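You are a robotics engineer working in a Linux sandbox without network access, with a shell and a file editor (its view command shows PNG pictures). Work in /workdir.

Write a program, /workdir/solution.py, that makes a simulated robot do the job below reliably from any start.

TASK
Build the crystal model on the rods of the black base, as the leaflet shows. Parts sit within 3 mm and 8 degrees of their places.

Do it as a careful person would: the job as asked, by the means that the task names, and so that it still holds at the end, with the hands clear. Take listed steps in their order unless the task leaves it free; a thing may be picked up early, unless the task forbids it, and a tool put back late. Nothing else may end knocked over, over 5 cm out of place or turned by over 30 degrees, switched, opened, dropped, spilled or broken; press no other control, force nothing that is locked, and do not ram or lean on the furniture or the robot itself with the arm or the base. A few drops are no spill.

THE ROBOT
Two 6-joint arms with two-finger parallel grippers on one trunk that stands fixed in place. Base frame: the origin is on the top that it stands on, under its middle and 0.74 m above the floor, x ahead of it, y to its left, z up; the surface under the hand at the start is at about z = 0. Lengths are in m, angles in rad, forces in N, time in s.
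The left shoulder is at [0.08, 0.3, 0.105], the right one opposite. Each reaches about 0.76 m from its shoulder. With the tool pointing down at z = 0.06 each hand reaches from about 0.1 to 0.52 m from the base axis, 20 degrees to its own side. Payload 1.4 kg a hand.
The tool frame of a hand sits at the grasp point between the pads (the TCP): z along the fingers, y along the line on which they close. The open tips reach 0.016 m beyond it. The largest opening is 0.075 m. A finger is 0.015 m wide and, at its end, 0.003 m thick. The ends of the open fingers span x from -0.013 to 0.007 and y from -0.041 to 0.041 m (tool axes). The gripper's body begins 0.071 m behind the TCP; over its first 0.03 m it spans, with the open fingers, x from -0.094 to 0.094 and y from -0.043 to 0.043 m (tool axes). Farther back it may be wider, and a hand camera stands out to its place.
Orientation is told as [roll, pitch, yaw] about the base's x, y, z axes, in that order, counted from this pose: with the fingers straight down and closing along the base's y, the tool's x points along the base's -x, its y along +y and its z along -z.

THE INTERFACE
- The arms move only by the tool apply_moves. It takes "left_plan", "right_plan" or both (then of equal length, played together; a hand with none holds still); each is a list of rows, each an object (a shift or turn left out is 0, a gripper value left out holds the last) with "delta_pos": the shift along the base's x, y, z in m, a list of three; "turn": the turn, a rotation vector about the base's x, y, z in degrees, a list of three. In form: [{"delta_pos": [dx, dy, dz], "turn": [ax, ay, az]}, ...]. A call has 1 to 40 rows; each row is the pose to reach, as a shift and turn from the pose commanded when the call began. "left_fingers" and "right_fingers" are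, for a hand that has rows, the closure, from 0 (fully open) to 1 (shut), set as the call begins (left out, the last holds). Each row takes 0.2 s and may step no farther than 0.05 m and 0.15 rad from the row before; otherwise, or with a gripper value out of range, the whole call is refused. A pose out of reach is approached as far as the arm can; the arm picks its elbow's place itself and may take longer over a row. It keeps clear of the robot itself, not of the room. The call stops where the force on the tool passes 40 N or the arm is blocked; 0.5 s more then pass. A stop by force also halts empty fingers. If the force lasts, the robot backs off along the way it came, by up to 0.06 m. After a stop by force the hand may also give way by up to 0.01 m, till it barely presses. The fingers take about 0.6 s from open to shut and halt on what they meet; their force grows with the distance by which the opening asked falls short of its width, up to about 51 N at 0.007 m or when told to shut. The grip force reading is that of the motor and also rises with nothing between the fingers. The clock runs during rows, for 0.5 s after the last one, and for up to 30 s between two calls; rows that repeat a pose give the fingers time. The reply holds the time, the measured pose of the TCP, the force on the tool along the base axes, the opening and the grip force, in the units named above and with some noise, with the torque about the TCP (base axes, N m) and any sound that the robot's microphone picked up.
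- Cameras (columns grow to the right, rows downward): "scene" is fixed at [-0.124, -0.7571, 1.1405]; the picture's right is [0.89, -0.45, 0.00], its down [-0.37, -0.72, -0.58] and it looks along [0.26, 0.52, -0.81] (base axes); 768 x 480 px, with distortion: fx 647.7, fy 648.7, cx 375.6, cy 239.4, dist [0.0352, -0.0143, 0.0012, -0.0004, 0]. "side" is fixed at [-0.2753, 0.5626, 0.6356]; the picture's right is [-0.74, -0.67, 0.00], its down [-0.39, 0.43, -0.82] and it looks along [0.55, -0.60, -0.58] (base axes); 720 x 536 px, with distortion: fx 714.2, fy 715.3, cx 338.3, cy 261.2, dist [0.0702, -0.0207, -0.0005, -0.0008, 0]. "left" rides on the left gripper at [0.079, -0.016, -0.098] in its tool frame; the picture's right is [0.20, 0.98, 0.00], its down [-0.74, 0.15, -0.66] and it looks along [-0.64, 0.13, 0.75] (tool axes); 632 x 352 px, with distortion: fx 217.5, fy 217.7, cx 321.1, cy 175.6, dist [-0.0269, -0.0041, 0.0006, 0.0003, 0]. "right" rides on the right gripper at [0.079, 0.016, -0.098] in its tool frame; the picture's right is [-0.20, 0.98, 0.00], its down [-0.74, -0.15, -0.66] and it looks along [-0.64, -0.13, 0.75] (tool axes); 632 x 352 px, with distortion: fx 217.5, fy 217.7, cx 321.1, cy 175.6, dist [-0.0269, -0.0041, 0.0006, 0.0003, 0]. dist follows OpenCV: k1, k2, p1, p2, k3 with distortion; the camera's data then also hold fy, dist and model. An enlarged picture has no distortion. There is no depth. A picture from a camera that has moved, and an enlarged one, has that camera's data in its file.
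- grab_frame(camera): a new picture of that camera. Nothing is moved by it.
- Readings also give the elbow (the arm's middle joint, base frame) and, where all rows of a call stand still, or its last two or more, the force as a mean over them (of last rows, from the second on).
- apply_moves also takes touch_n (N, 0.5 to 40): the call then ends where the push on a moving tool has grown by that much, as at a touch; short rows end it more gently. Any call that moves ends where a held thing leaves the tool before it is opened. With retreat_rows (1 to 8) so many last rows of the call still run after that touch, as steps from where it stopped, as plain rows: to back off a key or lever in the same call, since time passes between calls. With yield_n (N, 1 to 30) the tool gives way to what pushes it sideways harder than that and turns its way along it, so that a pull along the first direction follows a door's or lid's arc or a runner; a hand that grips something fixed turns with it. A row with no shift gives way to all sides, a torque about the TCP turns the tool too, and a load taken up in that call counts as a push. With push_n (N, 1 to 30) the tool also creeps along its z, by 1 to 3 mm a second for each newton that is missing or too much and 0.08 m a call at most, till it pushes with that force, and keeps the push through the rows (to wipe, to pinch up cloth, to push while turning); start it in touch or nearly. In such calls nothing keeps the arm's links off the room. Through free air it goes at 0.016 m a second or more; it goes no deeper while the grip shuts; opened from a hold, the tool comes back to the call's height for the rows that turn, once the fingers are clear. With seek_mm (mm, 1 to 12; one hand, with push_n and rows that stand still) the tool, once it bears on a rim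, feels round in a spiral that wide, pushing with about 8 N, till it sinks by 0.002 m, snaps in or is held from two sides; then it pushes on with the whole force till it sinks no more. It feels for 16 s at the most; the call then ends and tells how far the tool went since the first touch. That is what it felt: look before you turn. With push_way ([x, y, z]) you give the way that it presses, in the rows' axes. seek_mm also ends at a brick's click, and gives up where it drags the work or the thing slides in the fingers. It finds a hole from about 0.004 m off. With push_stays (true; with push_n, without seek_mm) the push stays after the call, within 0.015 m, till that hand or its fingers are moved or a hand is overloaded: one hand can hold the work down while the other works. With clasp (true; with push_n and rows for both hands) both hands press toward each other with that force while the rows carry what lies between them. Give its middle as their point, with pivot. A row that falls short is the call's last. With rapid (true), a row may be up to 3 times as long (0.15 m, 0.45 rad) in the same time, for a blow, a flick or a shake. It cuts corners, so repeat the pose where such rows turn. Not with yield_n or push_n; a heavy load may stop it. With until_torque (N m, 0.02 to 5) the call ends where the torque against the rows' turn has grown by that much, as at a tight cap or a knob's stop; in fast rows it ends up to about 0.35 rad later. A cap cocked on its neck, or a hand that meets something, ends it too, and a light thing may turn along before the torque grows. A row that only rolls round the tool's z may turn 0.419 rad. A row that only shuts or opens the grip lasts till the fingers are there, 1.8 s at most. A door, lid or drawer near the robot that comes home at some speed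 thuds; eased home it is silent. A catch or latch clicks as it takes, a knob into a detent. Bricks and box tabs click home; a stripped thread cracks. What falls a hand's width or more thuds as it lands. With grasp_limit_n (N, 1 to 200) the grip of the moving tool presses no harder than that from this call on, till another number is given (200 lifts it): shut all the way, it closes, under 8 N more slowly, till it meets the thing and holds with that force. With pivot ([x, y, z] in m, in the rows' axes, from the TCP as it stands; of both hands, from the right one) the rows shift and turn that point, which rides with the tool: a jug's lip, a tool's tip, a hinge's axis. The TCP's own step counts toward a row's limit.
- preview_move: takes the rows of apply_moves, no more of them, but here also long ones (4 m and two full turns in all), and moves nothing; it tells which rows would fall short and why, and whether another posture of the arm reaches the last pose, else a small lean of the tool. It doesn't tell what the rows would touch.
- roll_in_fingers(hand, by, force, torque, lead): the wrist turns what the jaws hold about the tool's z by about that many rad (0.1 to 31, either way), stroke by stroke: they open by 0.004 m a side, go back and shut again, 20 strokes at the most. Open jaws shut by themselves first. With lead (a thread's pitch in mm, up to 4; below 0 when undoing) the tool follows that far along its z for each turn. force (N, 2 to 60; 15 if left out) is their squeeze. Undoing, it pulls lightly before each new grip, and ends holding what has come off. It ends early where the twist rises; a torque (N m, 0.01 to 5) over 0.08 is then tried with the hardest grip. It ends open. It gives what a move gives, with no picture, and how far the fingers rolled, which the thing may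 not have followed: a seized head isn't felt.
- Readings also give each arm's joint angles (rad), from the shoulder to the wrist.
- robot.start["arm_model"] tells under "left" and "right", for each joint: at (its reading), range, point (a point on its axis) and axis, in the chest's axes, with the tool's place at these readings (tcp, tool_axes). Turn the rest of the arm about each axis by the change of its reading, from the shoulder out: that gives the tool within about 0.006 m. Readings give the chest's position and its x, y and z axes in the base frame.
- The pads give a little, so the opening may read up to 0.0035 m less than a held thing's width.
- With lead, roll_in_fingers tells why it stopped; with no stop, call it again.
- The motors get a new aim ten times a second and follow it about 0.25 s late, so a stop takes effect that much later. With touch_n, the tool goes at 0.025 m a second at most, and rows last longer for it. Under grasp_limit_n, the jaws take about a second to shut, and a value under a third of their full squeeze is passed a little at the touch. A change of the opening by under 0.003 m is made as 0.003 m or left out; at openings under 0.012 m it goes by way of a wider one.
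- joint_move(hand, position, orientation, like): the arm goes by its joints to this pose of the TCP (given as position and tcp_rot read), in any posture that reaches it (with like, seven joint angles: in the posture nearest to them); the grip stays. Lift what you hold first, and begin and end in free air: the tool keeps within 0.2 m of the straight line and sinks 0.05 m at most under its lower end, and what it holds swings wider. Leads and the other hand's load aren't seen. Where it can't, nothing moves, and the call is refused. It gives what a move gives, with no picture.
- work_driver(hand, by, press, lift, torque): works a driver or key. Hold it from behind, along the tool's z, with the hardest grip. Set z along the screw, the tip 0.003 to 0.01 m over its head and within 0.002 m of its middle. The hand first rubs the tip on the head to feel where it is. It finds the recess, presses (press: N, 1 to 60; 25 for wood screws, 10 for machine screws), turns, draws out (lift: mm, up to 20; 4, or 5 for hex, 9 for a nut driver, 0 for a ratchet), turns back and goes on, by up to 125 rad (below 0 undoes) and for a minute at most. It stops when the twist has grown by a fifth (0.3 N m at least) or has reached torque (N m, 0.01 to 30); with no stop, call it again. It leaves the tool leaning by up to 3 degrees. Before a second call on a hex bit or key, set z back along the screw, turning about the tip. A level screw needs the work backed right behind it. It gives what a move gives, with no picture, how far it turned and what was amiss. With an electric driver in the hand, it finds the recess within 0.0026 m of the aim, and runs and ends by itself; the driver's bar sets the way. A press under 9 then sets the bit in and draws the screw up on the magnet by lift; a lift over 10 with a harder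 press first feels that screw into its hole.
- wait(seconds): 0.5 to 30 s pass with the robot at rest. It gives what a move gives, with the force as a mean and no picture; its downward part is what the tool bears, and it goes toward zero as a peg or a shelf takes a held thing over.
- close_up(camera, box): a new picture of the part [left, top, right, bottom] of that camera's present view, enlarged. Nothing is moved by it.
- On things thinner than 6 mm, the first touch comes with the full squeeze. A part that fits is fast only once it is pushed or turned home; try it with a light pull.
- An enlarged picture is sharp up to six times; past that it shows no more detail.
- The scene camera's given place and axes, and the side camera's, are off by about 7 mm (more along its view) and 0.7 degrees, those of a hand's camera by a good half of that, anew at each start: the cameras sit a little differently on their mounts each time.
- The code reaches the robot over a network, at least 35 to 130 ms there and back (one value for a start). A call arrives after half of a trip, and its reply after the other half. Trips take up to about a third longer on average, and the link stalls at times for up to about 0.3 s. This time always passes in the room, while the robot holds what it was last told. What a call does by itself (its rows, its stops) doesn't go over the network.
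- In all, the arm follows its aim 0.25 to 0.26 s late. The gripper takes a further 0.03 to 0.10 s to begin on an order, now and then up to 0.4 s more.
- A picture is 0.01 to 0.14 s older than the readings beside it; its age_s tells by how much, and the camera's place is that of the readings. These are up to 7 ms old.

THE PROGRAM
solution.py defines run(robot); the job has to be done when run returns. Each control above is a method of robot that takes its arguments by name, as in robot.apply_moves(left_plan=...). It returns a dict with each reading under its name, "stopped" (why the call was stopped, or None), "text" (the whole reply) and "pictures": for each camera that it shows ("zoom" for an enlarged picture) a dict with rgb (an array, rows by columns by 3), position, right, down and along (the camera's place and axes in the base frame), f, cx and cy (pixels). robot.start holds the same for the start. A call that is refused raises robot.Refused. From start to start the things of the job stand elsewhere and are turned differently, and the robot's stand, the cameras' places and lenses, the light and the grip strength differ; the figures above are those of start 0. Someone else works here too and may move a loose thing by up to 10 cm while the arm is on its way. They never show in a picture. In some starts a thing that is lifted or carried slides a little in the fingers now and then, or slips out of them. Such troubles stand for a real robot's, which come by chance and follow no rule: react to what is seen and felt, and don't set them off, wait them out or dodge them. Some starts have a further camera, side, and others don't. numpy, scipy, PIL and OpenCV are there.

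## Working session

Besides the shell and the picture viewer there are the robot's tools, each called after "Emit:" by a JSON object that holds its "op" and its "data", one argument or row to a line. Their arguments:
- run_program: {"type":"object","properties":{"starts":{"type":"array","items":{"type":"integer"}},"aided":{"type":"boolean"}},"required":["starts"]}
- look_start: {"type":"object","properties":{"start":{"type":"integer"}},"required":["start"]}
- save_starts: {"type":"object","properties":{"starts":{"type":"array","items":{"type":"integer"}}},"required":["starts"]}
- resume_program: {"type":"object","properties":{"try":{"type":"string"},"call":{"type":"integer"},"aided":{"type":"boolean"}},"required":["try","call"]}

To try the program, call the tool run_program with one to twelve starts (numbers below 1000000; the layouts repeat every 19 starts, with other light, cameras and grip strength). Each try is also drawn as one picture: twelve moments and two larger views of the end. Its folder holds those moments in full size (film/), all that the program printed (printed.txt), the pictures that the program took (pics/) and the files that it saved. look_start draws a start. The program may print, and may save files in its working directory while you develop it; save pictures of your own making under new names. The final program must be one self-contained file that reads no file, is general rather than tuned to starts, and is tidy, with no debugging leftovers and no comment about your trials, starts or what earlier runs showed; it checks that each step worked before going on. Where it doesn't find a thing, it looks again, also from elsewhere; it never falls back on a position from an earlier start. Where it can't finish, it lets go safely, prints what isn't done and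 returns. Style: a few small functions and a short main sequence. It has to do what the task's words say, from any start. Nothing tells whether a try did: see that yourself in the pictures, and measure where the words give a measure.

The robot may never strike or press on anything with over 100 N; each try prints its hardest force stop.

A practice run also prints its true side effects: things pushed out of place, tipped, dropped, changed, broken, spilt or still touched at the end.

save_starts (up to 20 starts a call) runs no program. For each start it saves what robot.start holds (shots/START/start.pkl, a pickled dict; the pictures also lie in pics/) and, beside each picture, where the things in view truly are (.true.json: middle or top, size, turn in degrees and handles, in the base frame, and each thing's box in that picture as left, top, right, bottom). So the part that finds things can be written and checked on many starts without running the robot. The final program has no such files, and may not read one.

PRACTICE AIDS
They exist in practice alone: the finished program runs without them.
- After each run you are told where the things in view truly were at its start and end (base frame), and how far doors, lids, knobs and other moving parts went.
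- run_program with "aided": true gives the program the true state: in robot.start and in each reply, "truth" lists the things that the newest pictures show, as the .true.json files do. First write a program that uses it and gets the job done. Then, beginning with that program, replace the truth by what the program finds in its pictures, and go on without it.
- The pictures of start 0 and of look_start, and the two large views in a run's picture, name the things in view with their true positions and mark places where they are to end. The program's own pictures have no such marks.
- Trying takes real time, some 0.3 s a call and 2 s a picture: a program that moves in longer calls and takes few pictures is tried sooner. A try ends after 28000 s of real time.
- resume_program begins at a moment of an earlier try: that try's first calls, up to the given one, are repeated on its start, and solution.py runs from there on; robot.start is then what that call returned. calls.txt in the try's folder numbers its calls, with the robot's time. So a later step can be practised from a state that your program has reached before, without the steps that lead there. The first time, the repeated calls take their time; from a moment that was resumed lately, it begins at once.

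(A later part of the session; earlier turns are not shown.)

```bash
cd /workdir && cat src/e_setup.py src/f_parts.py src/g_find.py
```

```text
# ---------------------------------------------------------------- getting to know the table

def first_look(scene):
    """Find the base roughly, from high over the shoulders."""
    for arm, heading in [(a, h) for h in (0.7, 0.45, 1.0) for a in scene.arms]:
        arm.travel([np.array([-heading * arm.side, -0.25, 1.68, 1.45, 0, 0])])
        _, base = sight_base(arm, AHEAD, 0.2)
        arm.travel([parked(arm)])
        if base is not None:
            return base * [1, 1, 0, 0, 0, 1]
    raise Trouble("the base was not found")


def circle_base(scene, arm, wide):
    """Sightings of the base from varied postures of an arm; a wide view from each posture is added to wide."""
    sightings, visited = [], [arm.q]
    while len(sightings) < 7 and len(visited) < 15:
        q, sights = scene.viewpoints(arm, scene.base[:3], (0.22, 0.36), count=6000)
        q = q[sights[:, 2] < -0.62]
        novelty = np.min([norm((q - v) * [2, 1, 1, 1.5, 1.5, 0.6]) for v in visited], axis=0)
        scene.go(arm, *q[np.argsort(-novelty)[:8]])
        visited.append(arm.q)
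        wide.append(arm.look())
        for reach in 0.05, 0.15:
            view, base = sight_base(arm, scene.base, reach)
            if base is not None:
                scene.base = base * [1, 1, 0, 0, 0, 1]
                sightings.append((view, base))
                break
    scene.park(arm)
    if len(sightings) < 4:
        raise Trouble(f"the {arm.name} camera could not make out the base")
    return sightings


def calibrate_on_base(scene):
    """Calibrate both arms and place the base; gives the wide views taken on the way."""
    for arm in scene.arms:
        arm.travel([np.r_[arm.q[0], parked(arm)[1:]], parked(arm)])
    scene.base, wide = first_look(scene), []
    scene.leaflet = scene.base[:3] + 0.05 * X
    sightings = [sighting for arm in scene.arms for sighting in circle_base(scene, arm, wide)]
    tips = {arm: find_fingertips([v for v in wide if v.arm is arm]) for arm in scene.arms}
    scene.base = calibrate(scene.arms, sightings, tips, scene.base)
    for view in wide:
        view.place()
    return wide


def relocate_base(scene, arm):
    """Look whether the base still stands where it did, and follow it with what is on its rods if not."""
    scene.park(scene.other(arm))
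    for _ in range(4):
        q, sights = scene.viewpoints(arm, scene.base[:3], (0.24, 0.36))
        scene.go(arm, *q[np.argsort(sights[:, 2] + 0.3 * RNG.random(len(q)))[:8]])
        _, base = sight_base(arm, scene.base, 0.12, rises=[0], least=0.4)
        if base is not None and norm(base[2:5] * [10, 1, 1]) < 0.1:
            if norm((base - scene.base)[[0, 1, 5]] * [1, 1, 0.06]) > 0.004:
                scene.base = base * [1, 1, 0, 0, 0, 1]
                for part in scene.parts:
                    if part.rod is not None:
                        part.centre[:2] = scene.tip(part.rod)[:2]
            return


def find_leaflet(views, base):
    """x, y and yaw of the middle of the leaflet's foot: the plane on which all views agree."""
    def sheet(x, yaw, aside, slant):
        return grid([0], aside, slant)[0] @ (about(UP, yaw) @ about(Y, LEAFLET_LEAN)).T + [x, base[1], 0]

    def agreement(x, yaw):
        points = sheet(x, yaw, np.arange(-0.2, 0.2, 0.008), np.arange(0.03, 0.25, 0.008))
        values = np.nan_to_num([view.at(texture, points) for view, texture in zip(views, textures)])
        return (values.sum(0) ** 2 - (values ** 2).sum(0)).mean()

    shades = [np.log(v.grey + 20) for v in views]
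    textures = [v.past_hand(np.tanh(6 * (blur(s, 1.5) - blur(s, 6)))) for v, s in zip(views, shades)]
    best = np.array([base[0] + 0.17, 0])
    for count, step in (10, 1), (4, 0.25):
        steps = np.arange(-count, count + 1) * step
        best = max(best + grid(0.012 * steps, 0.06 * steps).reshape(-1, 2), key=lambda pose: agreement(*pose))
    aside = np.arange(-0.45, 0.45, 0.003)
    shade = mosaic(views, [s - np.median(s) for s in shades], sheet(*best, aside, np.arange(0.03, 0.28, 0.005)))
    upper, lower = shade[:, 28:].mean(1), shade[:, :16].mean(1)
    fit = np.convolve(upper, np.ones(140), "same") - 0.5 * np.convolve(lower, np.r_[np.zeros(106), np.ones(30), np.zeros(4)], "same")
    return np.r_[sheet(*best, [aside[fit.argmax()]], [0])[0, 0, :2], best[1]]


def mosaic(views, images, points):
    """What most views show at the points."""
    values = np.ma.masked_invalid([v.at(v.past_hand(image), points) for v, image in zip(views, images)])
    return np.ma.median(values, axis=0).filled(0)


def survey(scene, spots):
    """Wide views from above that show each of the spots on the table about twice."""
    def showing(arm, q, points):
        p, R = arm.camera(q)
        pixels = wide_pixels(points, p, R)
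        clear = ((pixels > 12) & (pixels < [620, 135])).all(-1)
        return clear * np.minimum(2 * sharpness(p[..., None, :], points), 1)

    views, spots = [], spots[scene.open_table(spots)]
    for arm in scene.arms:
        mine = spots[spots[:, 1] * arm.side > 0]
        if len(mine):
            scene.park(scene.other(arm))
            q, _ = scene.viewpoints(arm, mine[RNG.integers(len(mine), size=3000)], (0.22, 0.34))
            shown, wanted = showing(arm, q, mine), np.ones(len(mine))
            while len(q) and (shown @ wanted).max() > 1 + 0.03 * len(mine):
                best = np.argsort(-shown @ wanted / (1 + 0.1 * norm(q - arm.q)))[:8]
                scene.go(arm, *q[best])
                views.append(arm.look())
                shown[best[0]], wanted = 0, wanted * (1 - 0.75 * showing(arm, arm.q, mine))
    return views


def sharpness(eye, points):
    """How well an eye sees points on the table: best from near and from above."""
    return (0.3 * (eye - points)[..., 2] / norm(eye - points) ** 2) ** 2


TABLE = grid(np.arange(0.11, 0.62, 0.03), np.arange(-0.555, 0.56, 0.03), [0.02]).reshape(-1, 3)


# ---------------------------------------------------------------- seeing the parts

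class Kind:
    """A sort of part: a ball or a tube with a bore along its axis. Its tint passes `least` only on it."""

    def __init__(self, name, count, radius, length, tint, least):
        self.name, self.count, self.radius, self.half = name, count, radius, length / 2
        self.tint, self.least = tint, least
        self.ball = length < 3 * radius
        self.grip = 0 if self.ball else self.half - 0.014
        self.gap, self.narrow_gap = 2 * radius + 0.018, 2 * radius + 0.008


GREEN = Kind("green ball", 8, 0.0177, 0.033, lambda r, g, b: 2.5 * (g - np.maximum(r, b)) / (g + 25), 0.55)
PURPLE = Kind("purple ball", 1, 0.0163, 0.030, lambda r, g, b: 2 * ((r + 2 * b) / 3 - g) / (b + 25), 0.25)
ORANGE = Kind("orange spacer", 1, 0.0064, 0.047, lambda r, g, b: 3.3 * (2 * r - g - b) / (2 * r + 40), 1.35)
WHITE = Kind("white spacer", 4, 0.0065, 0.057, lambda r, g, b: 3.3 * np.log((b + 20) / np.sqrt(r + 20)), None)
KINDS = ORANGE, PURPLE, GREEN, WHITE
BORE, MOUTH, COUNTERSINK = 0.0033, 0.0047, 0.0011


class Part:
    def __init__(self, kind, centre, axis=UP):
        self.kind, self.centre, self.axis = kind, centre, axis
        self.rod, self.failures = None, 0

    def spine(self, count=9):
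        return self.centre + np.linspace(-1, 1, count)[:, None] * self.axis * self.kind.half * (not self.kind.ball)

    def posts(self):
        top = self.kind.radius * (1 if self.kind.ball else norm(self.axis[:2]))
        return [(point + top * UP, self.kind.radius) for point in self.spine(1 if self.kind.ball else 9)]

    def box(self, slack):
        return boxed(self.spine(2), 0.8 * (self.kind.radius + slack))

    @property
    def row(self):
        return np.r_[self.centre, self.axis]

    @property
    def mouth(self):
        """The lower end of the bore."""
        return self.centre - self.kind.half * self.axis


def search(score, starts, spread, rounds, count=500):
    """Maximise score(trials, scale) by breeding from the best trials at a shrinking scale."""
    for k in range(rounds):
        scale, size = 0.65 ** k, count if k else 4 * count
        a, b, c = starts[RNG.integers(len(starts), size=(3, size))]
        trials = np.vstack([starts, a + 0.4 * (b - c) * (k > 2) + RNG.normal(size=a.shape) * spread * scale])
        scores = score(trials, scale)
        starts = trials[np.argsort(-scores)[:25]]
    return starts[0], scores.max()


def layer(view, kind, width):
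    """The picture as it is compared across outlines: a kind's tint, or else colours on a log scale."""
    image = blur(view.rgb, max(0.5, 0.7 * width))
    return kind.tint(*np.moveaxis(image, -1, 0)) if kind else np.log(image + 20)


def outline(kind, centre, axis, eye):
    """Points on the outlines of parts as the eye sees them, and the outward normals there."""
    centre, axis = centre[:, None], axis[:, None]
    sight, angle = unit(centre - eye), np.linspace(0.1, 2 * np.pi + 0.1, 48 if kind.ball else 16, endpoint=False)[:, None]
    side = unit(np.cross(axis + 1e-4, sight))
    along = np.cross(sight, side)
    if kind.ball:
        normals, near = np.cos(angle) * side + np.sin(angle) * along, kind.radius / norm(centre - eye)[..., None]
        rim = kind.radius * (normals * np.sqrt(1 - near ** 2) - sight * near)
        height = (rim * axis).sum(-1, keepdims=True)
        return centre + rim - axis * (height - np.clip(height, -kind.half, kind.half)), normals
    facing = (axis * sight).sum(-1, keepdims=True)
    depth = np.cross(axis, side) * np.sign(facing)
    ends = centre + np.sign(np.sin(angle)) * kind.half * axis + kind.radius * (np.cos(angle) * side + np.sin(angle) * depth)
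    hand, place = grid([-1, 1], np.linspace(-0.95, 0.95, 14)).reshape(-1, 2).T[..., None]
    flanks = centre + place * kind.half * axis + hand * kind.radius * side
    normals = unit(np.cos(angle) * abs(facing) * side + np.sin(angle) * along)
    return np.hstack([ends, flanks]), np.hstack([normals, hand * side])


def contrast(view, image, inner, outer):
    """0 to 1 for pairs of points: how much the colours differ, or how much higher one value is inside."""
    step = np.nan_to_num(view.at(image, inner) - view.at(image, outer))
    step = 4 * norm(step) if image.ndim == 3 else np.maximum(3 * step, 0)
    return step / (step + 1)


def hole_evidence(view, colours, kind, centre, axis, width):
    """0 to 1: how clearly the near end of the bore shows as a dark disc, partly hidden by its countersink."""
    eye = unit(view.p - centre - np.sign((axis * (view.p - centre)).sum(-1, keepdims=True)) * kind.half * axis)
    facing = (axis * eye).sum(-1, keepdims=True)
    end = (centre + np.sign(facing) * (kind.half - COUNTERSINK) * axis)[:, None]
    side, angle = unit(np.cross(axis, [0.6, 0.7, 0.1]))[:, None], np.arange(16)[:, None] * np.pi / 8
    ring, width = np.cos(angle) * side + np.sin(angle) * np.cross(axis[:, None], side), np.clip(width, 0.0005, 0.0015)
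    radius = np.minimum(BORE, MOUTH - COUNTERSINK * ring @ (eye / np.maximum(abs(facing), 0.2))[..., None])
    dark = contrast(view, -colours.max(-1), end + (radius - width) * ring, end + (radius + width) * ring)
    return dark.mean(-1) * np.clip(abs(facing[:, 0]) / 0.25, 0, 1)


def evidence(view, kind, centre, axis, width):
    """How well parts at these poses explain the view, at a coarseness of width."""
    pixels = width * view.scale(centre[0])
    points, normals = outline(kind, centre, axis, view.p)
    colours, outer = layer(view, None, pixels), points + width * normals
    edges = contrast(view, colours, points - width * normals, outer).mean(-1)
    tints = contrast(view, layer(view, kind, pixels), points - (width + 0.001 * kind.ball) * normals, outer).mean(-1)
    if kind.ball:
        return 0.5 * edges + 0.5 * tints
    return 0.45 * edges + 0.35 * tints + 0.2 * hole_evidence(view, colours, kind, centre, axis, width)


def fit_part(view, kind, starts, reach, swing, penalty):
    """The part that fits best near the starts, which are rows of centre and axis, and its score."""
    def score(poses, scale):
        width = np.clip(0.5 * reach * scale, max(0.0003, 0.8 / view.scale(poses[0, :3])), 0.003)
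        centre, axis = poses[:, :3], unit(poses[:, 3:])
        return evidence(view, kind, centre, axis, width) - penalty(centre, axis)

    pose, value = search(score, np.array(starts), np.repeat([reach, swing], 3) * 0.6, 12)
    return Part(kind, pose[:3], unit(pose[3:]) * (1 if pose[5] >= 0 else -1)), value


def fit_bore(view, part, swing):
    """Direction of a ball's bore, and how clearly it shows."""
    colours = layer(view, None, 0.0004 * view.scale(part.centre))
    best, value = search(lambda axes, scale: hole_evidence(view, colours, part.kind, part.centre, unit(axes), 0.003 * scale),
                         part.axis[None], swing, 10)
    return unit(best) * (1 if best[2] >= 0 else -1), value


def fit_end(view, end, axis, radius, length, swing, domed=False):
    """Where the end of a tube or a domed rod shows, which way it runs from there, and how clearly."""
    sight = unit(end - view.p)
    side = unit(np.cross(axis, sight))
    angle, steps = np.linspace(0.3, np.pi - 0.3, 9)[:, None], np.linspace(0.002, length, 12)[:, None]
    outward = np.cos(angle) * side + np.sin(angle) * np.cross(side, sight)
    arc = outward if domed else np.cos(angle) * side + np.sin(angle) * np.cross(side, axis) * np.sign(axis @ sight)

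    def score(trials, scale):
        width = max(0.019 * np.sqrt(radius) * scale, 0.0003, 0.8 / view.scale(end))
        colours = layer(view, None, width * view.scale(end))
        ends = (end + trials[:, :1] * side + trials[:, 1:2] * axis)[:, None]
        line = ends + steps * unit(axis + trials[:, 2:] * side)[:, None]
        borders = (line + radius * side, side), (line - radius * side, -side), (ends + radius * arc, outward)
        edges = [contrast(view, colours, points - width * out, points + width * out).mean(-1) for points, out in borders]
        inside = line + np.linspace(-1, 1, 5)[:, None, None, None] * (radius - width - 0.0003) * side
        uneven = contrast(view, colours, inside[:, :, 3:], inside[:, :, :-3]).mean((0, 2))
        return np.cbrt(np.prod(edges, 0)) - (uneven + norm(trials * [20, 14, 0.5])) * (0.5 if domed else 1)

    (aside, along, tilt), value = search(score, np.zeros((1, 3)), [0.004, 0.004, swing], 11)
    return end + aside * side + along * axis, unit(axis + tilt * side), value


def resting_poses(kind, point, eye):
    """Groups of ways for a part to stand, or to lie, on the table or a board so that it is seen at the point."""
    def level(height):
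        return [point + (eye - point) * (floor + height - point[2]) / (eye[2] - point[2]) for floor in (0, BOARD_TOP)]

    standing = [np.r_[centre, UP] for centre in level(kind.half)]
    lying = [np.r_[centre, axis] for centre in level(kind.radius) for axis in about(UP, np.arange(0, np.pi, 0.26)) @ X]
    return [standing] if kind.ball else [standing, lying]


def rest_height(kind, axis):
    """Height of a part's centre over what it rests on."""
    return abs(axis[:, 2]) * kind.half + norm(axis[:, :2]) * kind.radius if not kind.ball else np.full(len(axis), kind.half)


def unrest(guess, centre, axis):
    """Penalty for poses far from the guess, or in which a part would not rest on the table or a board."""
    off_floor = abs(centre[:, 2] - rest_height(guess.kind, axis) - BOARD_TOP / 2) - BOARD_TOP / 2
    astray = np.maximum(norm(centre - guess.centre) - 0.035, 0)
    return 15 * np.maximum(off_floor - 0.002, 0) + 0.4 * abs(axis[:, 2]) * norm(axis[:, :2]) + 2 * astray


def see_loose(view, guess):
    """The part that rests near the guessed one, or None, and whether it was seen beyond doubt, bore and all."""
    kind, penalty = guess.kind, partial(unrest, guess)
    searches = [([guess.row], 0.007)] + [(poses, 0.015) for poses in resting_poses(kind, guess.centre, view.p)]
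    fits = [fit_part(view, kind, poses, reach, 0.15 * (not kind.ball), penalty) for poses, reach in searches]
    part, score = max(fits, key=lambda fit: fit[1])
    clarity = 1
    if kind.ball:
        part.axis, clarity = fit_bore(view, part, 1)
    if kind is WHITE and np.median(view.at(view.grey, part.spine(15))) < 0.18 * np.percentile(view.grey, 95):
        score = 0
    event('loose', view=view, part=part, score=score, clarity=clarity, point=guess.centre)
    return part if score > 0.36 else None, score > 0.5 and clarity > 0.33


# ---------------------------------------------------------------- finding the parts

def consensus(scene, views, images, height):
    """Table points at a height, and the mean of the images there, weighted by how well each view sees them."""
    points = grid(np.arange(0.05, 0.68, 0.002), np.arange(-0.62, 0.62, 0.002), [height])[:, :, 0]
    total, weights = 0, 0.1
    for view, image in zip(views, images):
        values = view.at(view.past_hand(image), points)
        weight = sharpness(view.p, points) * np.isfinite(values)
        total, weights = total + np.nan_to_num(values) * weight, weights + weight
    return points, total / weights * scene.open_table(points)


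def peaks(points, values, apart, count):
    """The highest places of a map, no two closer than apart."""
    values, found = values.copy(), []
    for _ in range(count):
        best = np.unravel_index(values.argmax(), values.shape)
        found.append((values[best], points[best]))
        values[norm(points - points[best]) < apart] = -np.inf
    return found


def find_boards(scene, views):
    """x, y and yaw of the wooden boards."""
    wood = [np.clip(6 * (v.rgb[..., 0] - v.rgb[..., 1]) / (v.rgb[..., 0] + 20) - 0.3, 0, 0.6) / 0.6 for v in views]
    points, share = consensus(scene, views, wood, BOARD_TOP)
    offsets, boards = grid(*[np.arange(-75, 76) * 0.002] * 2), []
    yaws = np.radians(np.arange(-90, 90, 2))
    masks = [(abs(turned(offsets, 0, 0, yaw)) < BOARD_HALF).all(-1) for yaw in yaws]
    scores = np.array([cv2.filter2D(np.float32(share), -1, mask / mask.sum(), borderType=cv2.BORDER_CONSTANT) for mask in masks])
    poses = np.dstack([points[..., :2], yaws[scores.argmax(0)] / 1000])
    return [pose * [1, 1, 1000] for score, pose in peaks(poses, scores.max(0), 0.2, 2) if score > 0.5]


def likeness(view, kind):
    """0 to 1 for each pixel: a small patch of the kind's colour or, for white, a dark hole in a light ring."""
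    if kind is WHITE:
        light, away = view.rgb.min(2), norm(grid(*[np.arange(-8, 9)] * 2))
        rings = np.max([cv2.erode(light, np.uint8(abs(away - radius) < 0.5)) for radius in (3, 4, 5, 6, 7.5)], axis=0)
        return cv2.dilate(np.clip(4 * (rings - light) / np.percentile(light, 80) - 0.6, 0, 1), np.ones((7, 7)))
    tint = layer(view, kind, 0)
    patches = cv2.morphologyEx(tint, cv2.MORPH_TOPHAT, np.ones((55, 55) if kind.ball else (25, 25)))
    return np.clip(2 * np.minimum(tint - kind.least, patches - 0.1), 0, 1)


def candidates(scene, views, kind):
    """Places where parts of a kind seem to be, the likeliest first, each with its score."""
    images, found = [likeness(view, kind) for view in views], []
    tops = [2 * kind.half, 2 * kind.half + BOARD_TOP]
    for height in [0.022] if kind.ball else tops if kind is WHITE else [0.007, 0.028]:
        points, share = consensus(scene, views, images, height)
        found += peaks(points - kind.half * UP * (kind is WHITE), blur(share, 200 * kind.radius), 0.028, kind.count + 4)
    return sorted(found, key=lambda f: -f[0])


def close_look(scene, point, slack, earlier=()):
    """An enlarged view of a place on the table, from another side than the earlier views."""
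    arm = scene.arms[int(point[1] < 0)]
    scene.make_room(arm, point)
    q, sights = scene.viewpoints(arm, point, (0.17, 0.26))
    cost = 3 * abs(sights[:, 2] + 0.8) + 0.15 * norm(q - arm.q)
    for view in earlier:
        cost += 3 * np.maximum(abs(unit(sights[:, :2]) @ unit((point - view.p)[:2])) - 0.3, 0)
    scene.go(arm, *q[np.argsort(cost)[:8]])
    return arm.look(point + slack * np.vstack([np.eye(3), -np.eye(3)]))


def inspect(scene, guess, patience):
    """The part near the guessed one, looked at from several sides if need be; None if there is none."""
    views = []
    while len(views) < patience:
        views.append(close_look(scene, guess.centre, 0.02 + guess.kind.half, views))
        part, sure = see_loose(views[-1], guess)
        if sure:
            return part
        if part:
            guess, patience = part, 4
    return None


def take_stock(scene, views):
    """Add the parts that are still missing to the scene, as far as the views lead to them."""
    for kind in KINDS:
        tried = []
        for score, point in candidates(scene, views, kind) if scene.missing(kind) else ():
            known = np.vstack([part.spine() for part in scene.parts] + tried + [UP])
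            if scene.missing(kind) and score > 0.15 and norm(known[:, :2] - point[:2]).min() > 0.02:
                tried.append(point)
                part = inspect(scene, Part(kind, point), 1 + (score > 0.5))
                say('inspect', kind.name, round(score, 2), point, part and (part.centre, part.axis))
                if part and all(norm(part.centre - other.centre) > 0.012 for other in scene.parts):
                    scene.parts.append(part)
```

```bash
cd /workdir && cat src/h_plan.py src/i_hand.py
```

```text
# ---------------------------------------------------------------- choosing grasps

GRIP = np.array([-0.002, 0, 0.007])
HEADINGS, LEANS = np.radians(np.arange(-180, 180, 10)), np.radians(np.arange(-45, 76, 5))
HOVER = 0.016


def sinkage(arm, opening, p, R, finger_heights, body_heights):
    """How far the open hand could sink from each pose."""
    pieces = hand_pieces(arm.side, opening)
    return np.minimum(headroom(np.vstack(pieces[:2]), p, R, finger_heights), headroom(np.vstack(pieces[2:]), p, R, body_heights))


def strain(arm, p, R, lifts):
    """Cost of nearing the joints' limits at these heights over the poses; infinite out of reach."""
    leeway = np.min([arm.leeway(inverse(arm.side, p + np.multiply.outer(lift, UP), R)) for lift in lifts], axis=0)
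    return np.where(leeway > 0.03, 10 * np.maximum(0.25 - leeway, 0) ** 2, np.inf)


def lean_for(axis):
    """The hand's lean that stands a bore upright, for the bore's direction in the tool frame."""
    return (np.arctan2(-axis[..., 0], -axis[..., 2]) + np.pi / 3) % np.pi - np.pi / 3


def upward(axis):
    """A bore's direction in the tool frame, pointing to the end that will be on top."""
    lean = lean_for(axis)
    return axis * np.sign(-axis[..., 0] * np.sin(lean) - axis[..., 2] * np.cos(lean))[..., None]


def grasps(arm, part, maps, any_heading=False):
    """Poses in which the hand can take a part: places, axes and costs."""
    kind, along = part.kind, np.arctan2(part.axis[1], part.axis[0])
    upright = part.axis[2] > 0.99
    headings = along + grid([0, np.pi], [-0.15, 0, 0.15] if kind.ball else [0]).sum(-1).ravel()
    heading, lean, shift = grid(HEADINGS if upright or any_heading and kind.ball else headings, LEANS[LEANS < 0.9],
                                [0] if upright or kind.ball else [0, 0.005, 0.01, 0.02]).reshape(-1, 3).T
    R = hand_axes(heading, lean)
    bore = upward(part.axis @ R)
    centre = np.r_[part.centre[:2], max(part.centre[2], rest_height(kind, part.axis[None])[0])]
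    p = centre + (R @ (bore * (kind.grip - shift)[:, None] - GRIP)[..., None])[..., 0]
    cost = strain(arm, p, R, (0, 0.035)) + 2 * abs(bore[:, 1]) + 20 * shift
    cost -= RNG.gumbel(0, 0.005 + 0.15 * part.failures, len(p))
    p, R, cost = [values[np.isfinite(cost)] for values in (p, R, cost)]
    if len(p):
        lift = np.maximum(0.001 - sinkage(arm, kind.gap, p, R, *maps[:2]), 0)
        p = p + lift[:, None] * UP
        cramped = sinkage(arm, kind.gap, p, R, maps[1], maps[1]) < 0
        room = arm.own_room(inverse(arm.side, p, R))
        cost += 60 * lift + 0.4 * cramped + 50 * np.maximum(0.02 - room, 0)
        cost = np.where((lift < 0.0055) & (room > 0), cost, np.inf)
    return [values[np.isfinite(cost)] for values in (p, R, cost)]


def approaches(scene, arm, kind, rod, R, mouth):
    """For hand axes that hold a part upright, its lower mouth so far from the TCP: cost, and depth it can be led to."""
    tip, lean = scene.tip(rod), np.arctan2(R[:, 2, 0], R[:, 2, 2]) % (2 * np.pi) - np.pi
    sight = R @ (GRIP - arm.mount(arm.mount_error)[0])
    p, full = tip - mouth, tip[2] - scene.seat(rod)
    cost, depth = strain(arm, p, R, (-0.03, 0, HOVER + 0.005)), np.zeros(len(R))
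    near = np.isfinite(cost) & (lean > -0.01)
    if near.any():
        depth[near] = sinkage(arm, kind.narrow_gap, p[near], R[near], scene.relief(skip_rod=rod)[0], scene.relief()[1]) - 0.002
    depth = np.minimum(depth, full)
    crosswise = unit(sight[:, :2]) @ unit(tip[:2] - [0.06, -0.3 * arm.side])
    cost += 10 * (full - depth) + 1.5 * crosswise ** 2 + 0.8 * (lean - 0.4) ** 2 + 0.3 * scene.in_line(rod, sight)
    return np.where(depth > 0.018, cost, np.inf), depth


def lean_costs(scene, arm, kind, rod):
    """The cost of threading at each of LEANS, with the best heading for it."""
    R = hand_axes(*grid(HEADINGS + scene.base[5], LEANS).reshape(-1, 2).T)
    cost, _ = approaches(scene, arm, kind, rod, R, R @ GRIP - (kind.half + kind.grip) * UP)
    return np.minimum(cost.reshape(len(HEADINGS), -1).min(0), 99)


def best_grasp(part, maps, tables):
    """Cost, arm and hand pose of the best way to take a part straight to the rod; tables are lean_costs by arm."""
    options = [(np.inf, None, None, None)]
    for arm, table in tables.items():
        p, R, cost = grasps(arm, part, maps)
        cost = cost + np.interp(lean_for(part.axis @ R), LEANS, table, 99, 99)
        options += [(cost[k] + 1.2 * part.failures, arm, p[k], R[k]) for k in np.argsort(cost)[:1] if cost[k] < 5]
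    return min(options, key=lambda option: option[0])


def best_place(scene, arm, part, holds, maps, tables, count=3000):
    """Cost, and the hand's poses before and after, to move a part to where it can be taken well."""
    kind, ring = part.kind, 0.03 * about(UP, np.arange(12) * np.pi / 6)[:, 0]
    spots = TABLE[scene.open_table(TABLE) & (abs(TABLE[:, 1]) < 0.48) & (TABLE[:, 0] > 0.19)] * [1, 1, 0]
    spots = spots[height_over(spots[:, None] + np.vstack([ring, [0, 0, 0]]), maps[1]).min(1) == 0]
    k = RNG.integers(len(holds[0]), size=count)
    p, R, cost = [values[k] for values in holds]
    lean = lean_for(part.axis @ R)
    if kind.ball:
        lean = np.clip(lean, *RNG.uniform([-0.6, 0], [0, 0.8], (count, 2)).T)
    else:
        lean += RNG.integers(-1, 2, count) * np.pi / 2
    S = hand_axes(RNG.choice(HEADINGS, count), lean)
    axis, offset = [(S @ (v[..., None, :] @ R).swapaxes(1, 2))[..., 0] for v in (part.axis, p - part.centre)]
    centre = spots[RNG.integers(len(spots), size=count)] + np.outer(rest_height(kind, axis), UP)
    cost += strain(arm, centre + offset, S, (0, 0.035)) + 2 * kind.ball * np.arccos(np.minimum(abs(axis[:, 2]), 1))
    k = np.flatnonzero(np.isfinite(cost))
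    k = k[sinkage(arm, kind.gap, (centre + offset)[k], S[k], *maps[:2]) > -0.001]
    k = k[arm.own_room(inverse(arm.side, (centre + offset)[k], S[k])) > 0.01]
    options = [(np.inf, None, None)]
    for k in k[np.argsort(cost[k] + RNG.exponential(0.3, len(k)))[:25]]:
        after = best_grasp(Part(kind, centre[k], axis[k] * np.sign(axis[k, 2] + 1e-9)), maps, tables)[0]
        options.append((cost[k] + min(after, 8), (p[k], R[k]), (centre[k] + offset[k], S[k])))
    return min(options, key=lambda option: option[0])


def best_relay(scene, part, maps, tables):
    """Cost, arm and hand pose of the best way to take a part that has to be set down again first."""
    options = [(np.inf, None, None, None)]
    for arm in scene.arms:
        holds = grasps(arm, part, maps, any_heading=True)
        cost, grasp, _ = best_place(scene, arm, part, holds, maps, tables) if len(holds[0]) else (np.inf, None, None)
        options += [(cost + 1.2 * part.failures, arm, *grasp)] if grasp else []
    return min(options, key=lambda option: option[0])


# ---------------------------------------------------------------- taking and setting down

SQUEEZE, LOOSE_GRIP = 25, 6


def carried(arm):
    """The held part, placed in the room."""
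    p, R = arm.pose
    return Part(arm.held.kind, p + R @ arm.held.centre, R @ arm.held.axis)


def pick(scene, arm, part, p, R):
    """Take a part with the hand in this pose, corrected by a last look from just above it."""
    kind = part.kind
    part.failures += 1
    arm.jaws(kind.gap, rows=1)
    arm.follow(scene.go_over(arm, p + 0.036 * UP, R))
    seen, sure = see_loose(arm.look(part.box(0.016)), part)
    say('pick', kind.name, arm.name, 'at', part.centre, part.axis, 'seen', seen and (seen.centre - part.centre) * 1000, sure, 'lean', np.degrees(np.arccos(-R[2, 2])).round())
    if not seen or norm(seen.centre - part.centre) > 0.02 or (sure or not kind.ball) and abs(seen.axis @ part.axis) < 0.97:
        scene.parts.remove(part)
        scene.lost.append(part)
        raise Trouble(f"the {kind.name} is no longer as it was")
    p = p + seen.centre - part.centre
    arm.settle(p + 0.012 * UP, R, 0.002, 3)
    arm.settle(p, R, 0.001, 4)
    if norm(arm.pose[0] - p) > 0.007:
        raise Trouble(f"the fingers did not get round the {kind.name}")
    arm.jaws(0, SQUEEZE, rows=5)
    say('gripped', arm.opening, (arm.pose[0] - p) * 1000)
    if abs(arm.opening - 2 * kind.radius + 0.0015) > 0.0045:
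        let_go(scene, arm, kind.gap)
        raise Trouble(f"the fingers did not shut on the {kind.name}")
    p, R = arm.pose
    arm.held = Part(kind, (seen.centre - p) @ R * [1, 0, 1], upward(part.axis @ R))
    scene.parts.remove(part)
    for lift in [0.035] if kind.ball else [0.005, 0.01, 0.016, 0.035]:
        arm.slide(p + lift * UP, R)
    scene.rise(arm)
    if arm.opening < EMPTY:
        raise Trouble(f"the {kind.name} slipped out")


def sink(arm, p, R, step, give):
    """Lower the hand to p in short steps, or until it has fallen short of them by give."""
    short = 0
    while arm.pose[0][2] > p[2] + 0.001 and short < give:
        height = arm.pose[0][2]
        arm.slide(np.r_[p[:2], height - step], R)
        short = max(0, short + arm.pose[0][2] - height + step)
        say('   sink', (arm.pose[0] - p) * 1000, 'short', round(short * 1000, 1), PX.last[arm.name + '_ft_force'])


def let_go(scene, arm, opening):
    """Open the fingers and lift the hand clear."""
    arm.held = None
    arm.jaws(opening, rows=3)
    p, R = arm.pose
    arm.slide(p + 0.02 * UP, R)
    scene.rise(arm)


def set_down(scene, arm, p, R):
    """Put the held part on the table and see how it has come to rest."""
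    arm.follow(scene.go_over(arm, p + 0.016 * UP, R))
    arm.settle(p + 0.012 * UP, R, 0.003)
    sink(arm, p - 0.003 * UP, R, 0.003, 0.013)
    part = carried(arm)
    scene.lost.append(part)
    let_go(scene, arm, part.kind.gap)
    seen = inspect(scene, part, 2)
    say('set down', part.centre, part.axis, seen and (seen.centre, seen.axis))
    if seen:
        scene.lost.pop()
        scene.parts.append(seen)


# ---------------------------------------------------------------- threading

def fit_tip(view, guess, least=0.17):
    """Where the tip of an upright rod shows near the guess."""
    end, _, score = fit_end(view, guess - ROD_RADIUS * UP, -UP, ROD_RADIUS, 0.023, 0, domed=True)
    say('   rod', view.arm.name, (end + ROD_RADIUS * UP - guess) * 1000, round(score, 2))
    event('rod', view=view, guess=guess, end=end, score=score)
    if score < least:
        raise Trouble("the rod is not where it was")
    return end + ROD_RADIUS * UP


def fit_held(view, part):
    """Lower mouth and axis of a held part as the view shows them; its distance is taken as known."""
    kind, sight = part.kind, unit(part.centre - view.p)
    if kind.ball:
        seen, score = fit_part(view, kind, [part.row], 0.007, 0,
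                               lambda centre, _: 20 * abs((centre - part.centre) @ sight) + 15 * norm(centre - part.centre))
        mouth, axis = seen.mouth - sight * (sight @ (seen.centre - part.centre)), part.axis
    else:
        mouth, axis, score = fit_end(view, part.mouth, part.axis, kind.radius, kind.half + kind.grip - 0.019, 0.1)
    say('   held', view.arm.name, (mouth - part.mouth) * 1000, np.degrees(norm(axis - part.axis)).round(1), round(score, 2))
    if score < (0.18 if kind.ball else 0):
        raise Trouble(f"the {kind.name} is not in sight")
    return mouth, axis


def gauge(scene, arm, rod):
    """Measure the held part against the rod with both hands' cameras; gives the tip's place for this arm."""
    part, rows, gaps, planes = carried(arm), [], [], []
    for eye in scene.other(arm), arm:
        view = eye.look(boxed([part.mouth + 0.022 * UP, scene.tip(rod) - 0.016 * UP], part.kind.radius + 0.004))
        tip, (mouth, axis) = fit_tip(view, scene.tip(rod)), fit_held(view, part)
        event('gauge', view=view, tip=scene.tip(rod), part=part, rod=tip, seen=Part(part.kind, mouth + part.kind.half * axis, axis), scores=(0, 0), eye=eye.name, arm=arm)
        sight = unit(mouth - view.p)
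        side = unit(np.cross(sight, UP))
        rows += [10 * side, np.cross(side, sight)]
        gaps += [row @ (mouth - tip) for row in rows[-2:]]
        planes.append(np.cross(axis, sight))
    (p, R), axis = arm.pose, unit(np.cross(*planes))
    arm.held.axis = axis @ R * np.sign(axis[2])
    arm.held.centre = (mouth - p) @ R + part.kind.half * arm.held.axis
    return mouth - np.linalg.lstsq(np.array(rows), np.array(gaps), rcond=None)[0]


def aligned(arm, R, mouth):
    """The hand pose near the axes R that has the held part upright with its lower mouth at this point."""
    axis = R @ arm.held.axis
    R = turn(unit(np.cross(axis, UP)) * np.arccos(min(axis[2], 1))) @ R
    return mouth + arm.held.kind.half * UP - R @ arm.held.centre, R


def best_approach(scene, arm, rod):
    """Hand axes for threading the held part, and the depth that it can be led to; None if there are none."""
    tip, lean = scene.tip(rod), lean_for(arm.held.axis)
    p, R = map(np.array, zip(*[aligned(arm, hand_axes(heading, lean), tip) for heading in HEADINGS + scene.base[5]]))
    cost, depth = approaches(scene, arm, arm.held.kind, rod, R, tip - p)
    k = (cost + arm.held.failures * RNG.random(len(cost))).argmin()
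    say('approach', arm.held.kind.name, rod, 'cost', cost[k].round(2), 'heading', np.degrees(HEADINGS[k]).round(), 'lean', np.degrees(lean).round(), 'depth', depth[k].round(3), 'of', (tip[2] - scene.seat(rod)).round(3))
    return (R[k], depth[k]) if np.isfinite(cost[k]) else None


def post_watcher(scene, arm, rod, way):
    """Bring the other hand's camera to where it sees the rod's tip from the side, clear of this arm's way."""
    watcher, target = scene.other(arm), scene.tip(rod) + 0.01 * UP
    q, sights = scene.viewpoints(watcher, target, (0.19, 0.33), rows=(50, 115), count=8000)
    alike = unit(sights[:, :2]) @ unit((target - arm.camera(way[0])[0])[:2])
    cost = 3 * (alike ** 2 + abs(sights[:, 2] + 0.35) + norm(watcher.camera(q)[0] - target)) + 2 * scene.in_line(rod, sights)
    cost += 0.1 * norm(q - watcher.q) + 9 * (scene.elbow_room(watcher, q, way) < 0)
    scene.go(watcher, *q[np.argsort(cost)[:10]])
    say('watcher', len(q), 'cost', np.sort(cost)[:2].round(2), 'elev', np.degrees(np.arcsin(-unit(target - watcher.camera(watcher.q)[0])[2])).round(), 'dist', norm(watcher.camera(watcher.q)[0] - target).round(3))


def line_up(scene, arm, rod, R):
    """Hold the part upright just over the rod until both cameras agree; gives the tip's place for this arm."""
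    tip = scene.tip(rod)
    for _ in range(6):
        arm.settle(*aligned(arm, R, tip + HOVER * UP), 0.0015, 4)
        before, axis = tip - carried(arm).mouth, arm.held.axis
        tip = gauge(scene, arm, rod)
        change = tip - carried(arm).mouth - before
        say('gauge', 'change', change * 1000, 'tilt', np.degrees(norm(arm.held.axis - axis)).round(1), 'held', arm.held.centre * 1000, np.degrees(lean_for(arm.held.axis)).round(1))
        if norm(change * [1, 1, 0.15]) < 0.0013 and norm(arm.held.axis - axis) < 0.04:
            return tip
        if norm(tip - scene.tip(rod)) > 0.02:
            break
    raise Trouble(f"the {arm.held.kind.name} could not be lined up with the rod")


def enter(scene, arm, rod, R):
    """Get the held part's bore over the rod's tip; gives the hand's height where the two meet."""
    for _ in range(2):
        p, R = aligned(arm, R, line_up(scene, arm, rod, R))
        sink(arm, p - 0.01 * UP, R, 0.003, 0.02)
        if arm.pose[0][2] < p[2] - 0.008:
            return p[2]
        say('MISSED', (arm.pose[0] - p) * 1000)
        event('miss', views=[a.look(carried(arm).box(0.02)) for a in (arm, scene.other(arm))])
        arm.slide(p + HOVER * UP, R)
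    raise Trouble(f"the {arm.held.kind.name} would not go on the rod")


def shows(view, part):
    """Whether the view shows an upright part in its place: a ball by its outline, a spacer by either end."""
    kind = part.kind
    if kind.ball:
        score = fit_part(view, kind, [part.row], 0.004, 0,
                         lambda centre, _: 15 * np.maximum(norm(centre - part.centre) - 0.003, 0))[1]
        say('seated?', view.arm.name, round(score, 2))
        event('seat', view=view, part=part, score=score)
        return score > 0.5
    top = fit_end(view, part.centre + kind.half * UP, -UP, kind.radius, 0.035, 0)[2]
    foot = fit_end(view, part.mouth, UP, kind.radius, 0.014, 0)[2]
    say('seated?', view.arm.name, round(top, 2), round(foot, 2))
    event('seat', view=view, part=part, score=top)
    return top > 0.25 or foot > 0.4


def seated(scene, arm, part):
    """Whether a part is seen in its place, by either hand or from further sides."""
    views = []
    while len(views) < 6:
        eyes = [scene.other(arm), arm][len(views):]
        views.append(eyes[0].look(part.box(0.012)) if eyes else close_look(scene, part.centre, 0.04, views))
        if shows(views[-1], part):
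            return True
    return False


def lower(arm, height):
    """Lead a part down its rod with a light grip, so that it can line up by itself."""
    with suppress(Trouble):
        for _ in range(3):
            p, R = arm.pose
            if p[2] > height + 0.005:
                arm.slide(np.r_[p[:2], height], R, stride=0.007, grasp_limit_n=LOOSE_GRIP)
                say('   lower', ((arm.pose[0] - np.r_[p[:2], height]) * 1000), arm.opening, PX.last[arm.name + '_finger_force'], PX.last[arm.name + '_ft_force'])


def thread(scene, arm, rod, R, depth):
    """Lead the held part down over the rod and leave it there."""
    kind, tip = arm.held.kind, scene.tip(rod)
    p, R = aligned(arm, R, tip)
    way = scene.go_over(arm, p + (HOVER + 0.004) * UP, R)
    post_watcher(scene, arm, rod, [inverse(arm.side, p - z * UP, R) for z in (0, depth)])
    if rod == 0:
        fit_tip(scene.other(arm).look(boxed(tip, 0.025)), tip, least=0.25)
    arm.follow(way)
    try:
        lower(arm, enter(scene, arm, rod, R) - depth)
    except Trouble:
        if arm.holds():
            raise
    part = Part(kind, np.r_[tip[:2], scene.seat(rod) + kind.half])
    part.rod = rod
    scene.parts.append(part)
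    let_go(scene, arm, kind.narrow_gap)
    return part


def confirm(scene, arm, part):
    """Check that a threaded part is in its place; if it is not seen there, look whether it fell on the table."""
    if not seated(scene, arm, part):
        scene.parts.remove(part)
        count = len(scene.loose(part.kind))
        take_stock(scene, survey(scene, TABLE))
        if len(scene.loose(part.kind)) > count:
            raise Trouble(f"the {part.kind.name} fell off")
        print(f"The {part.kind.name} went on rod {part.rod} but was not seen in its place.")
        scene.parts.append(part)
    event('done', part=part, scene=scene)
```

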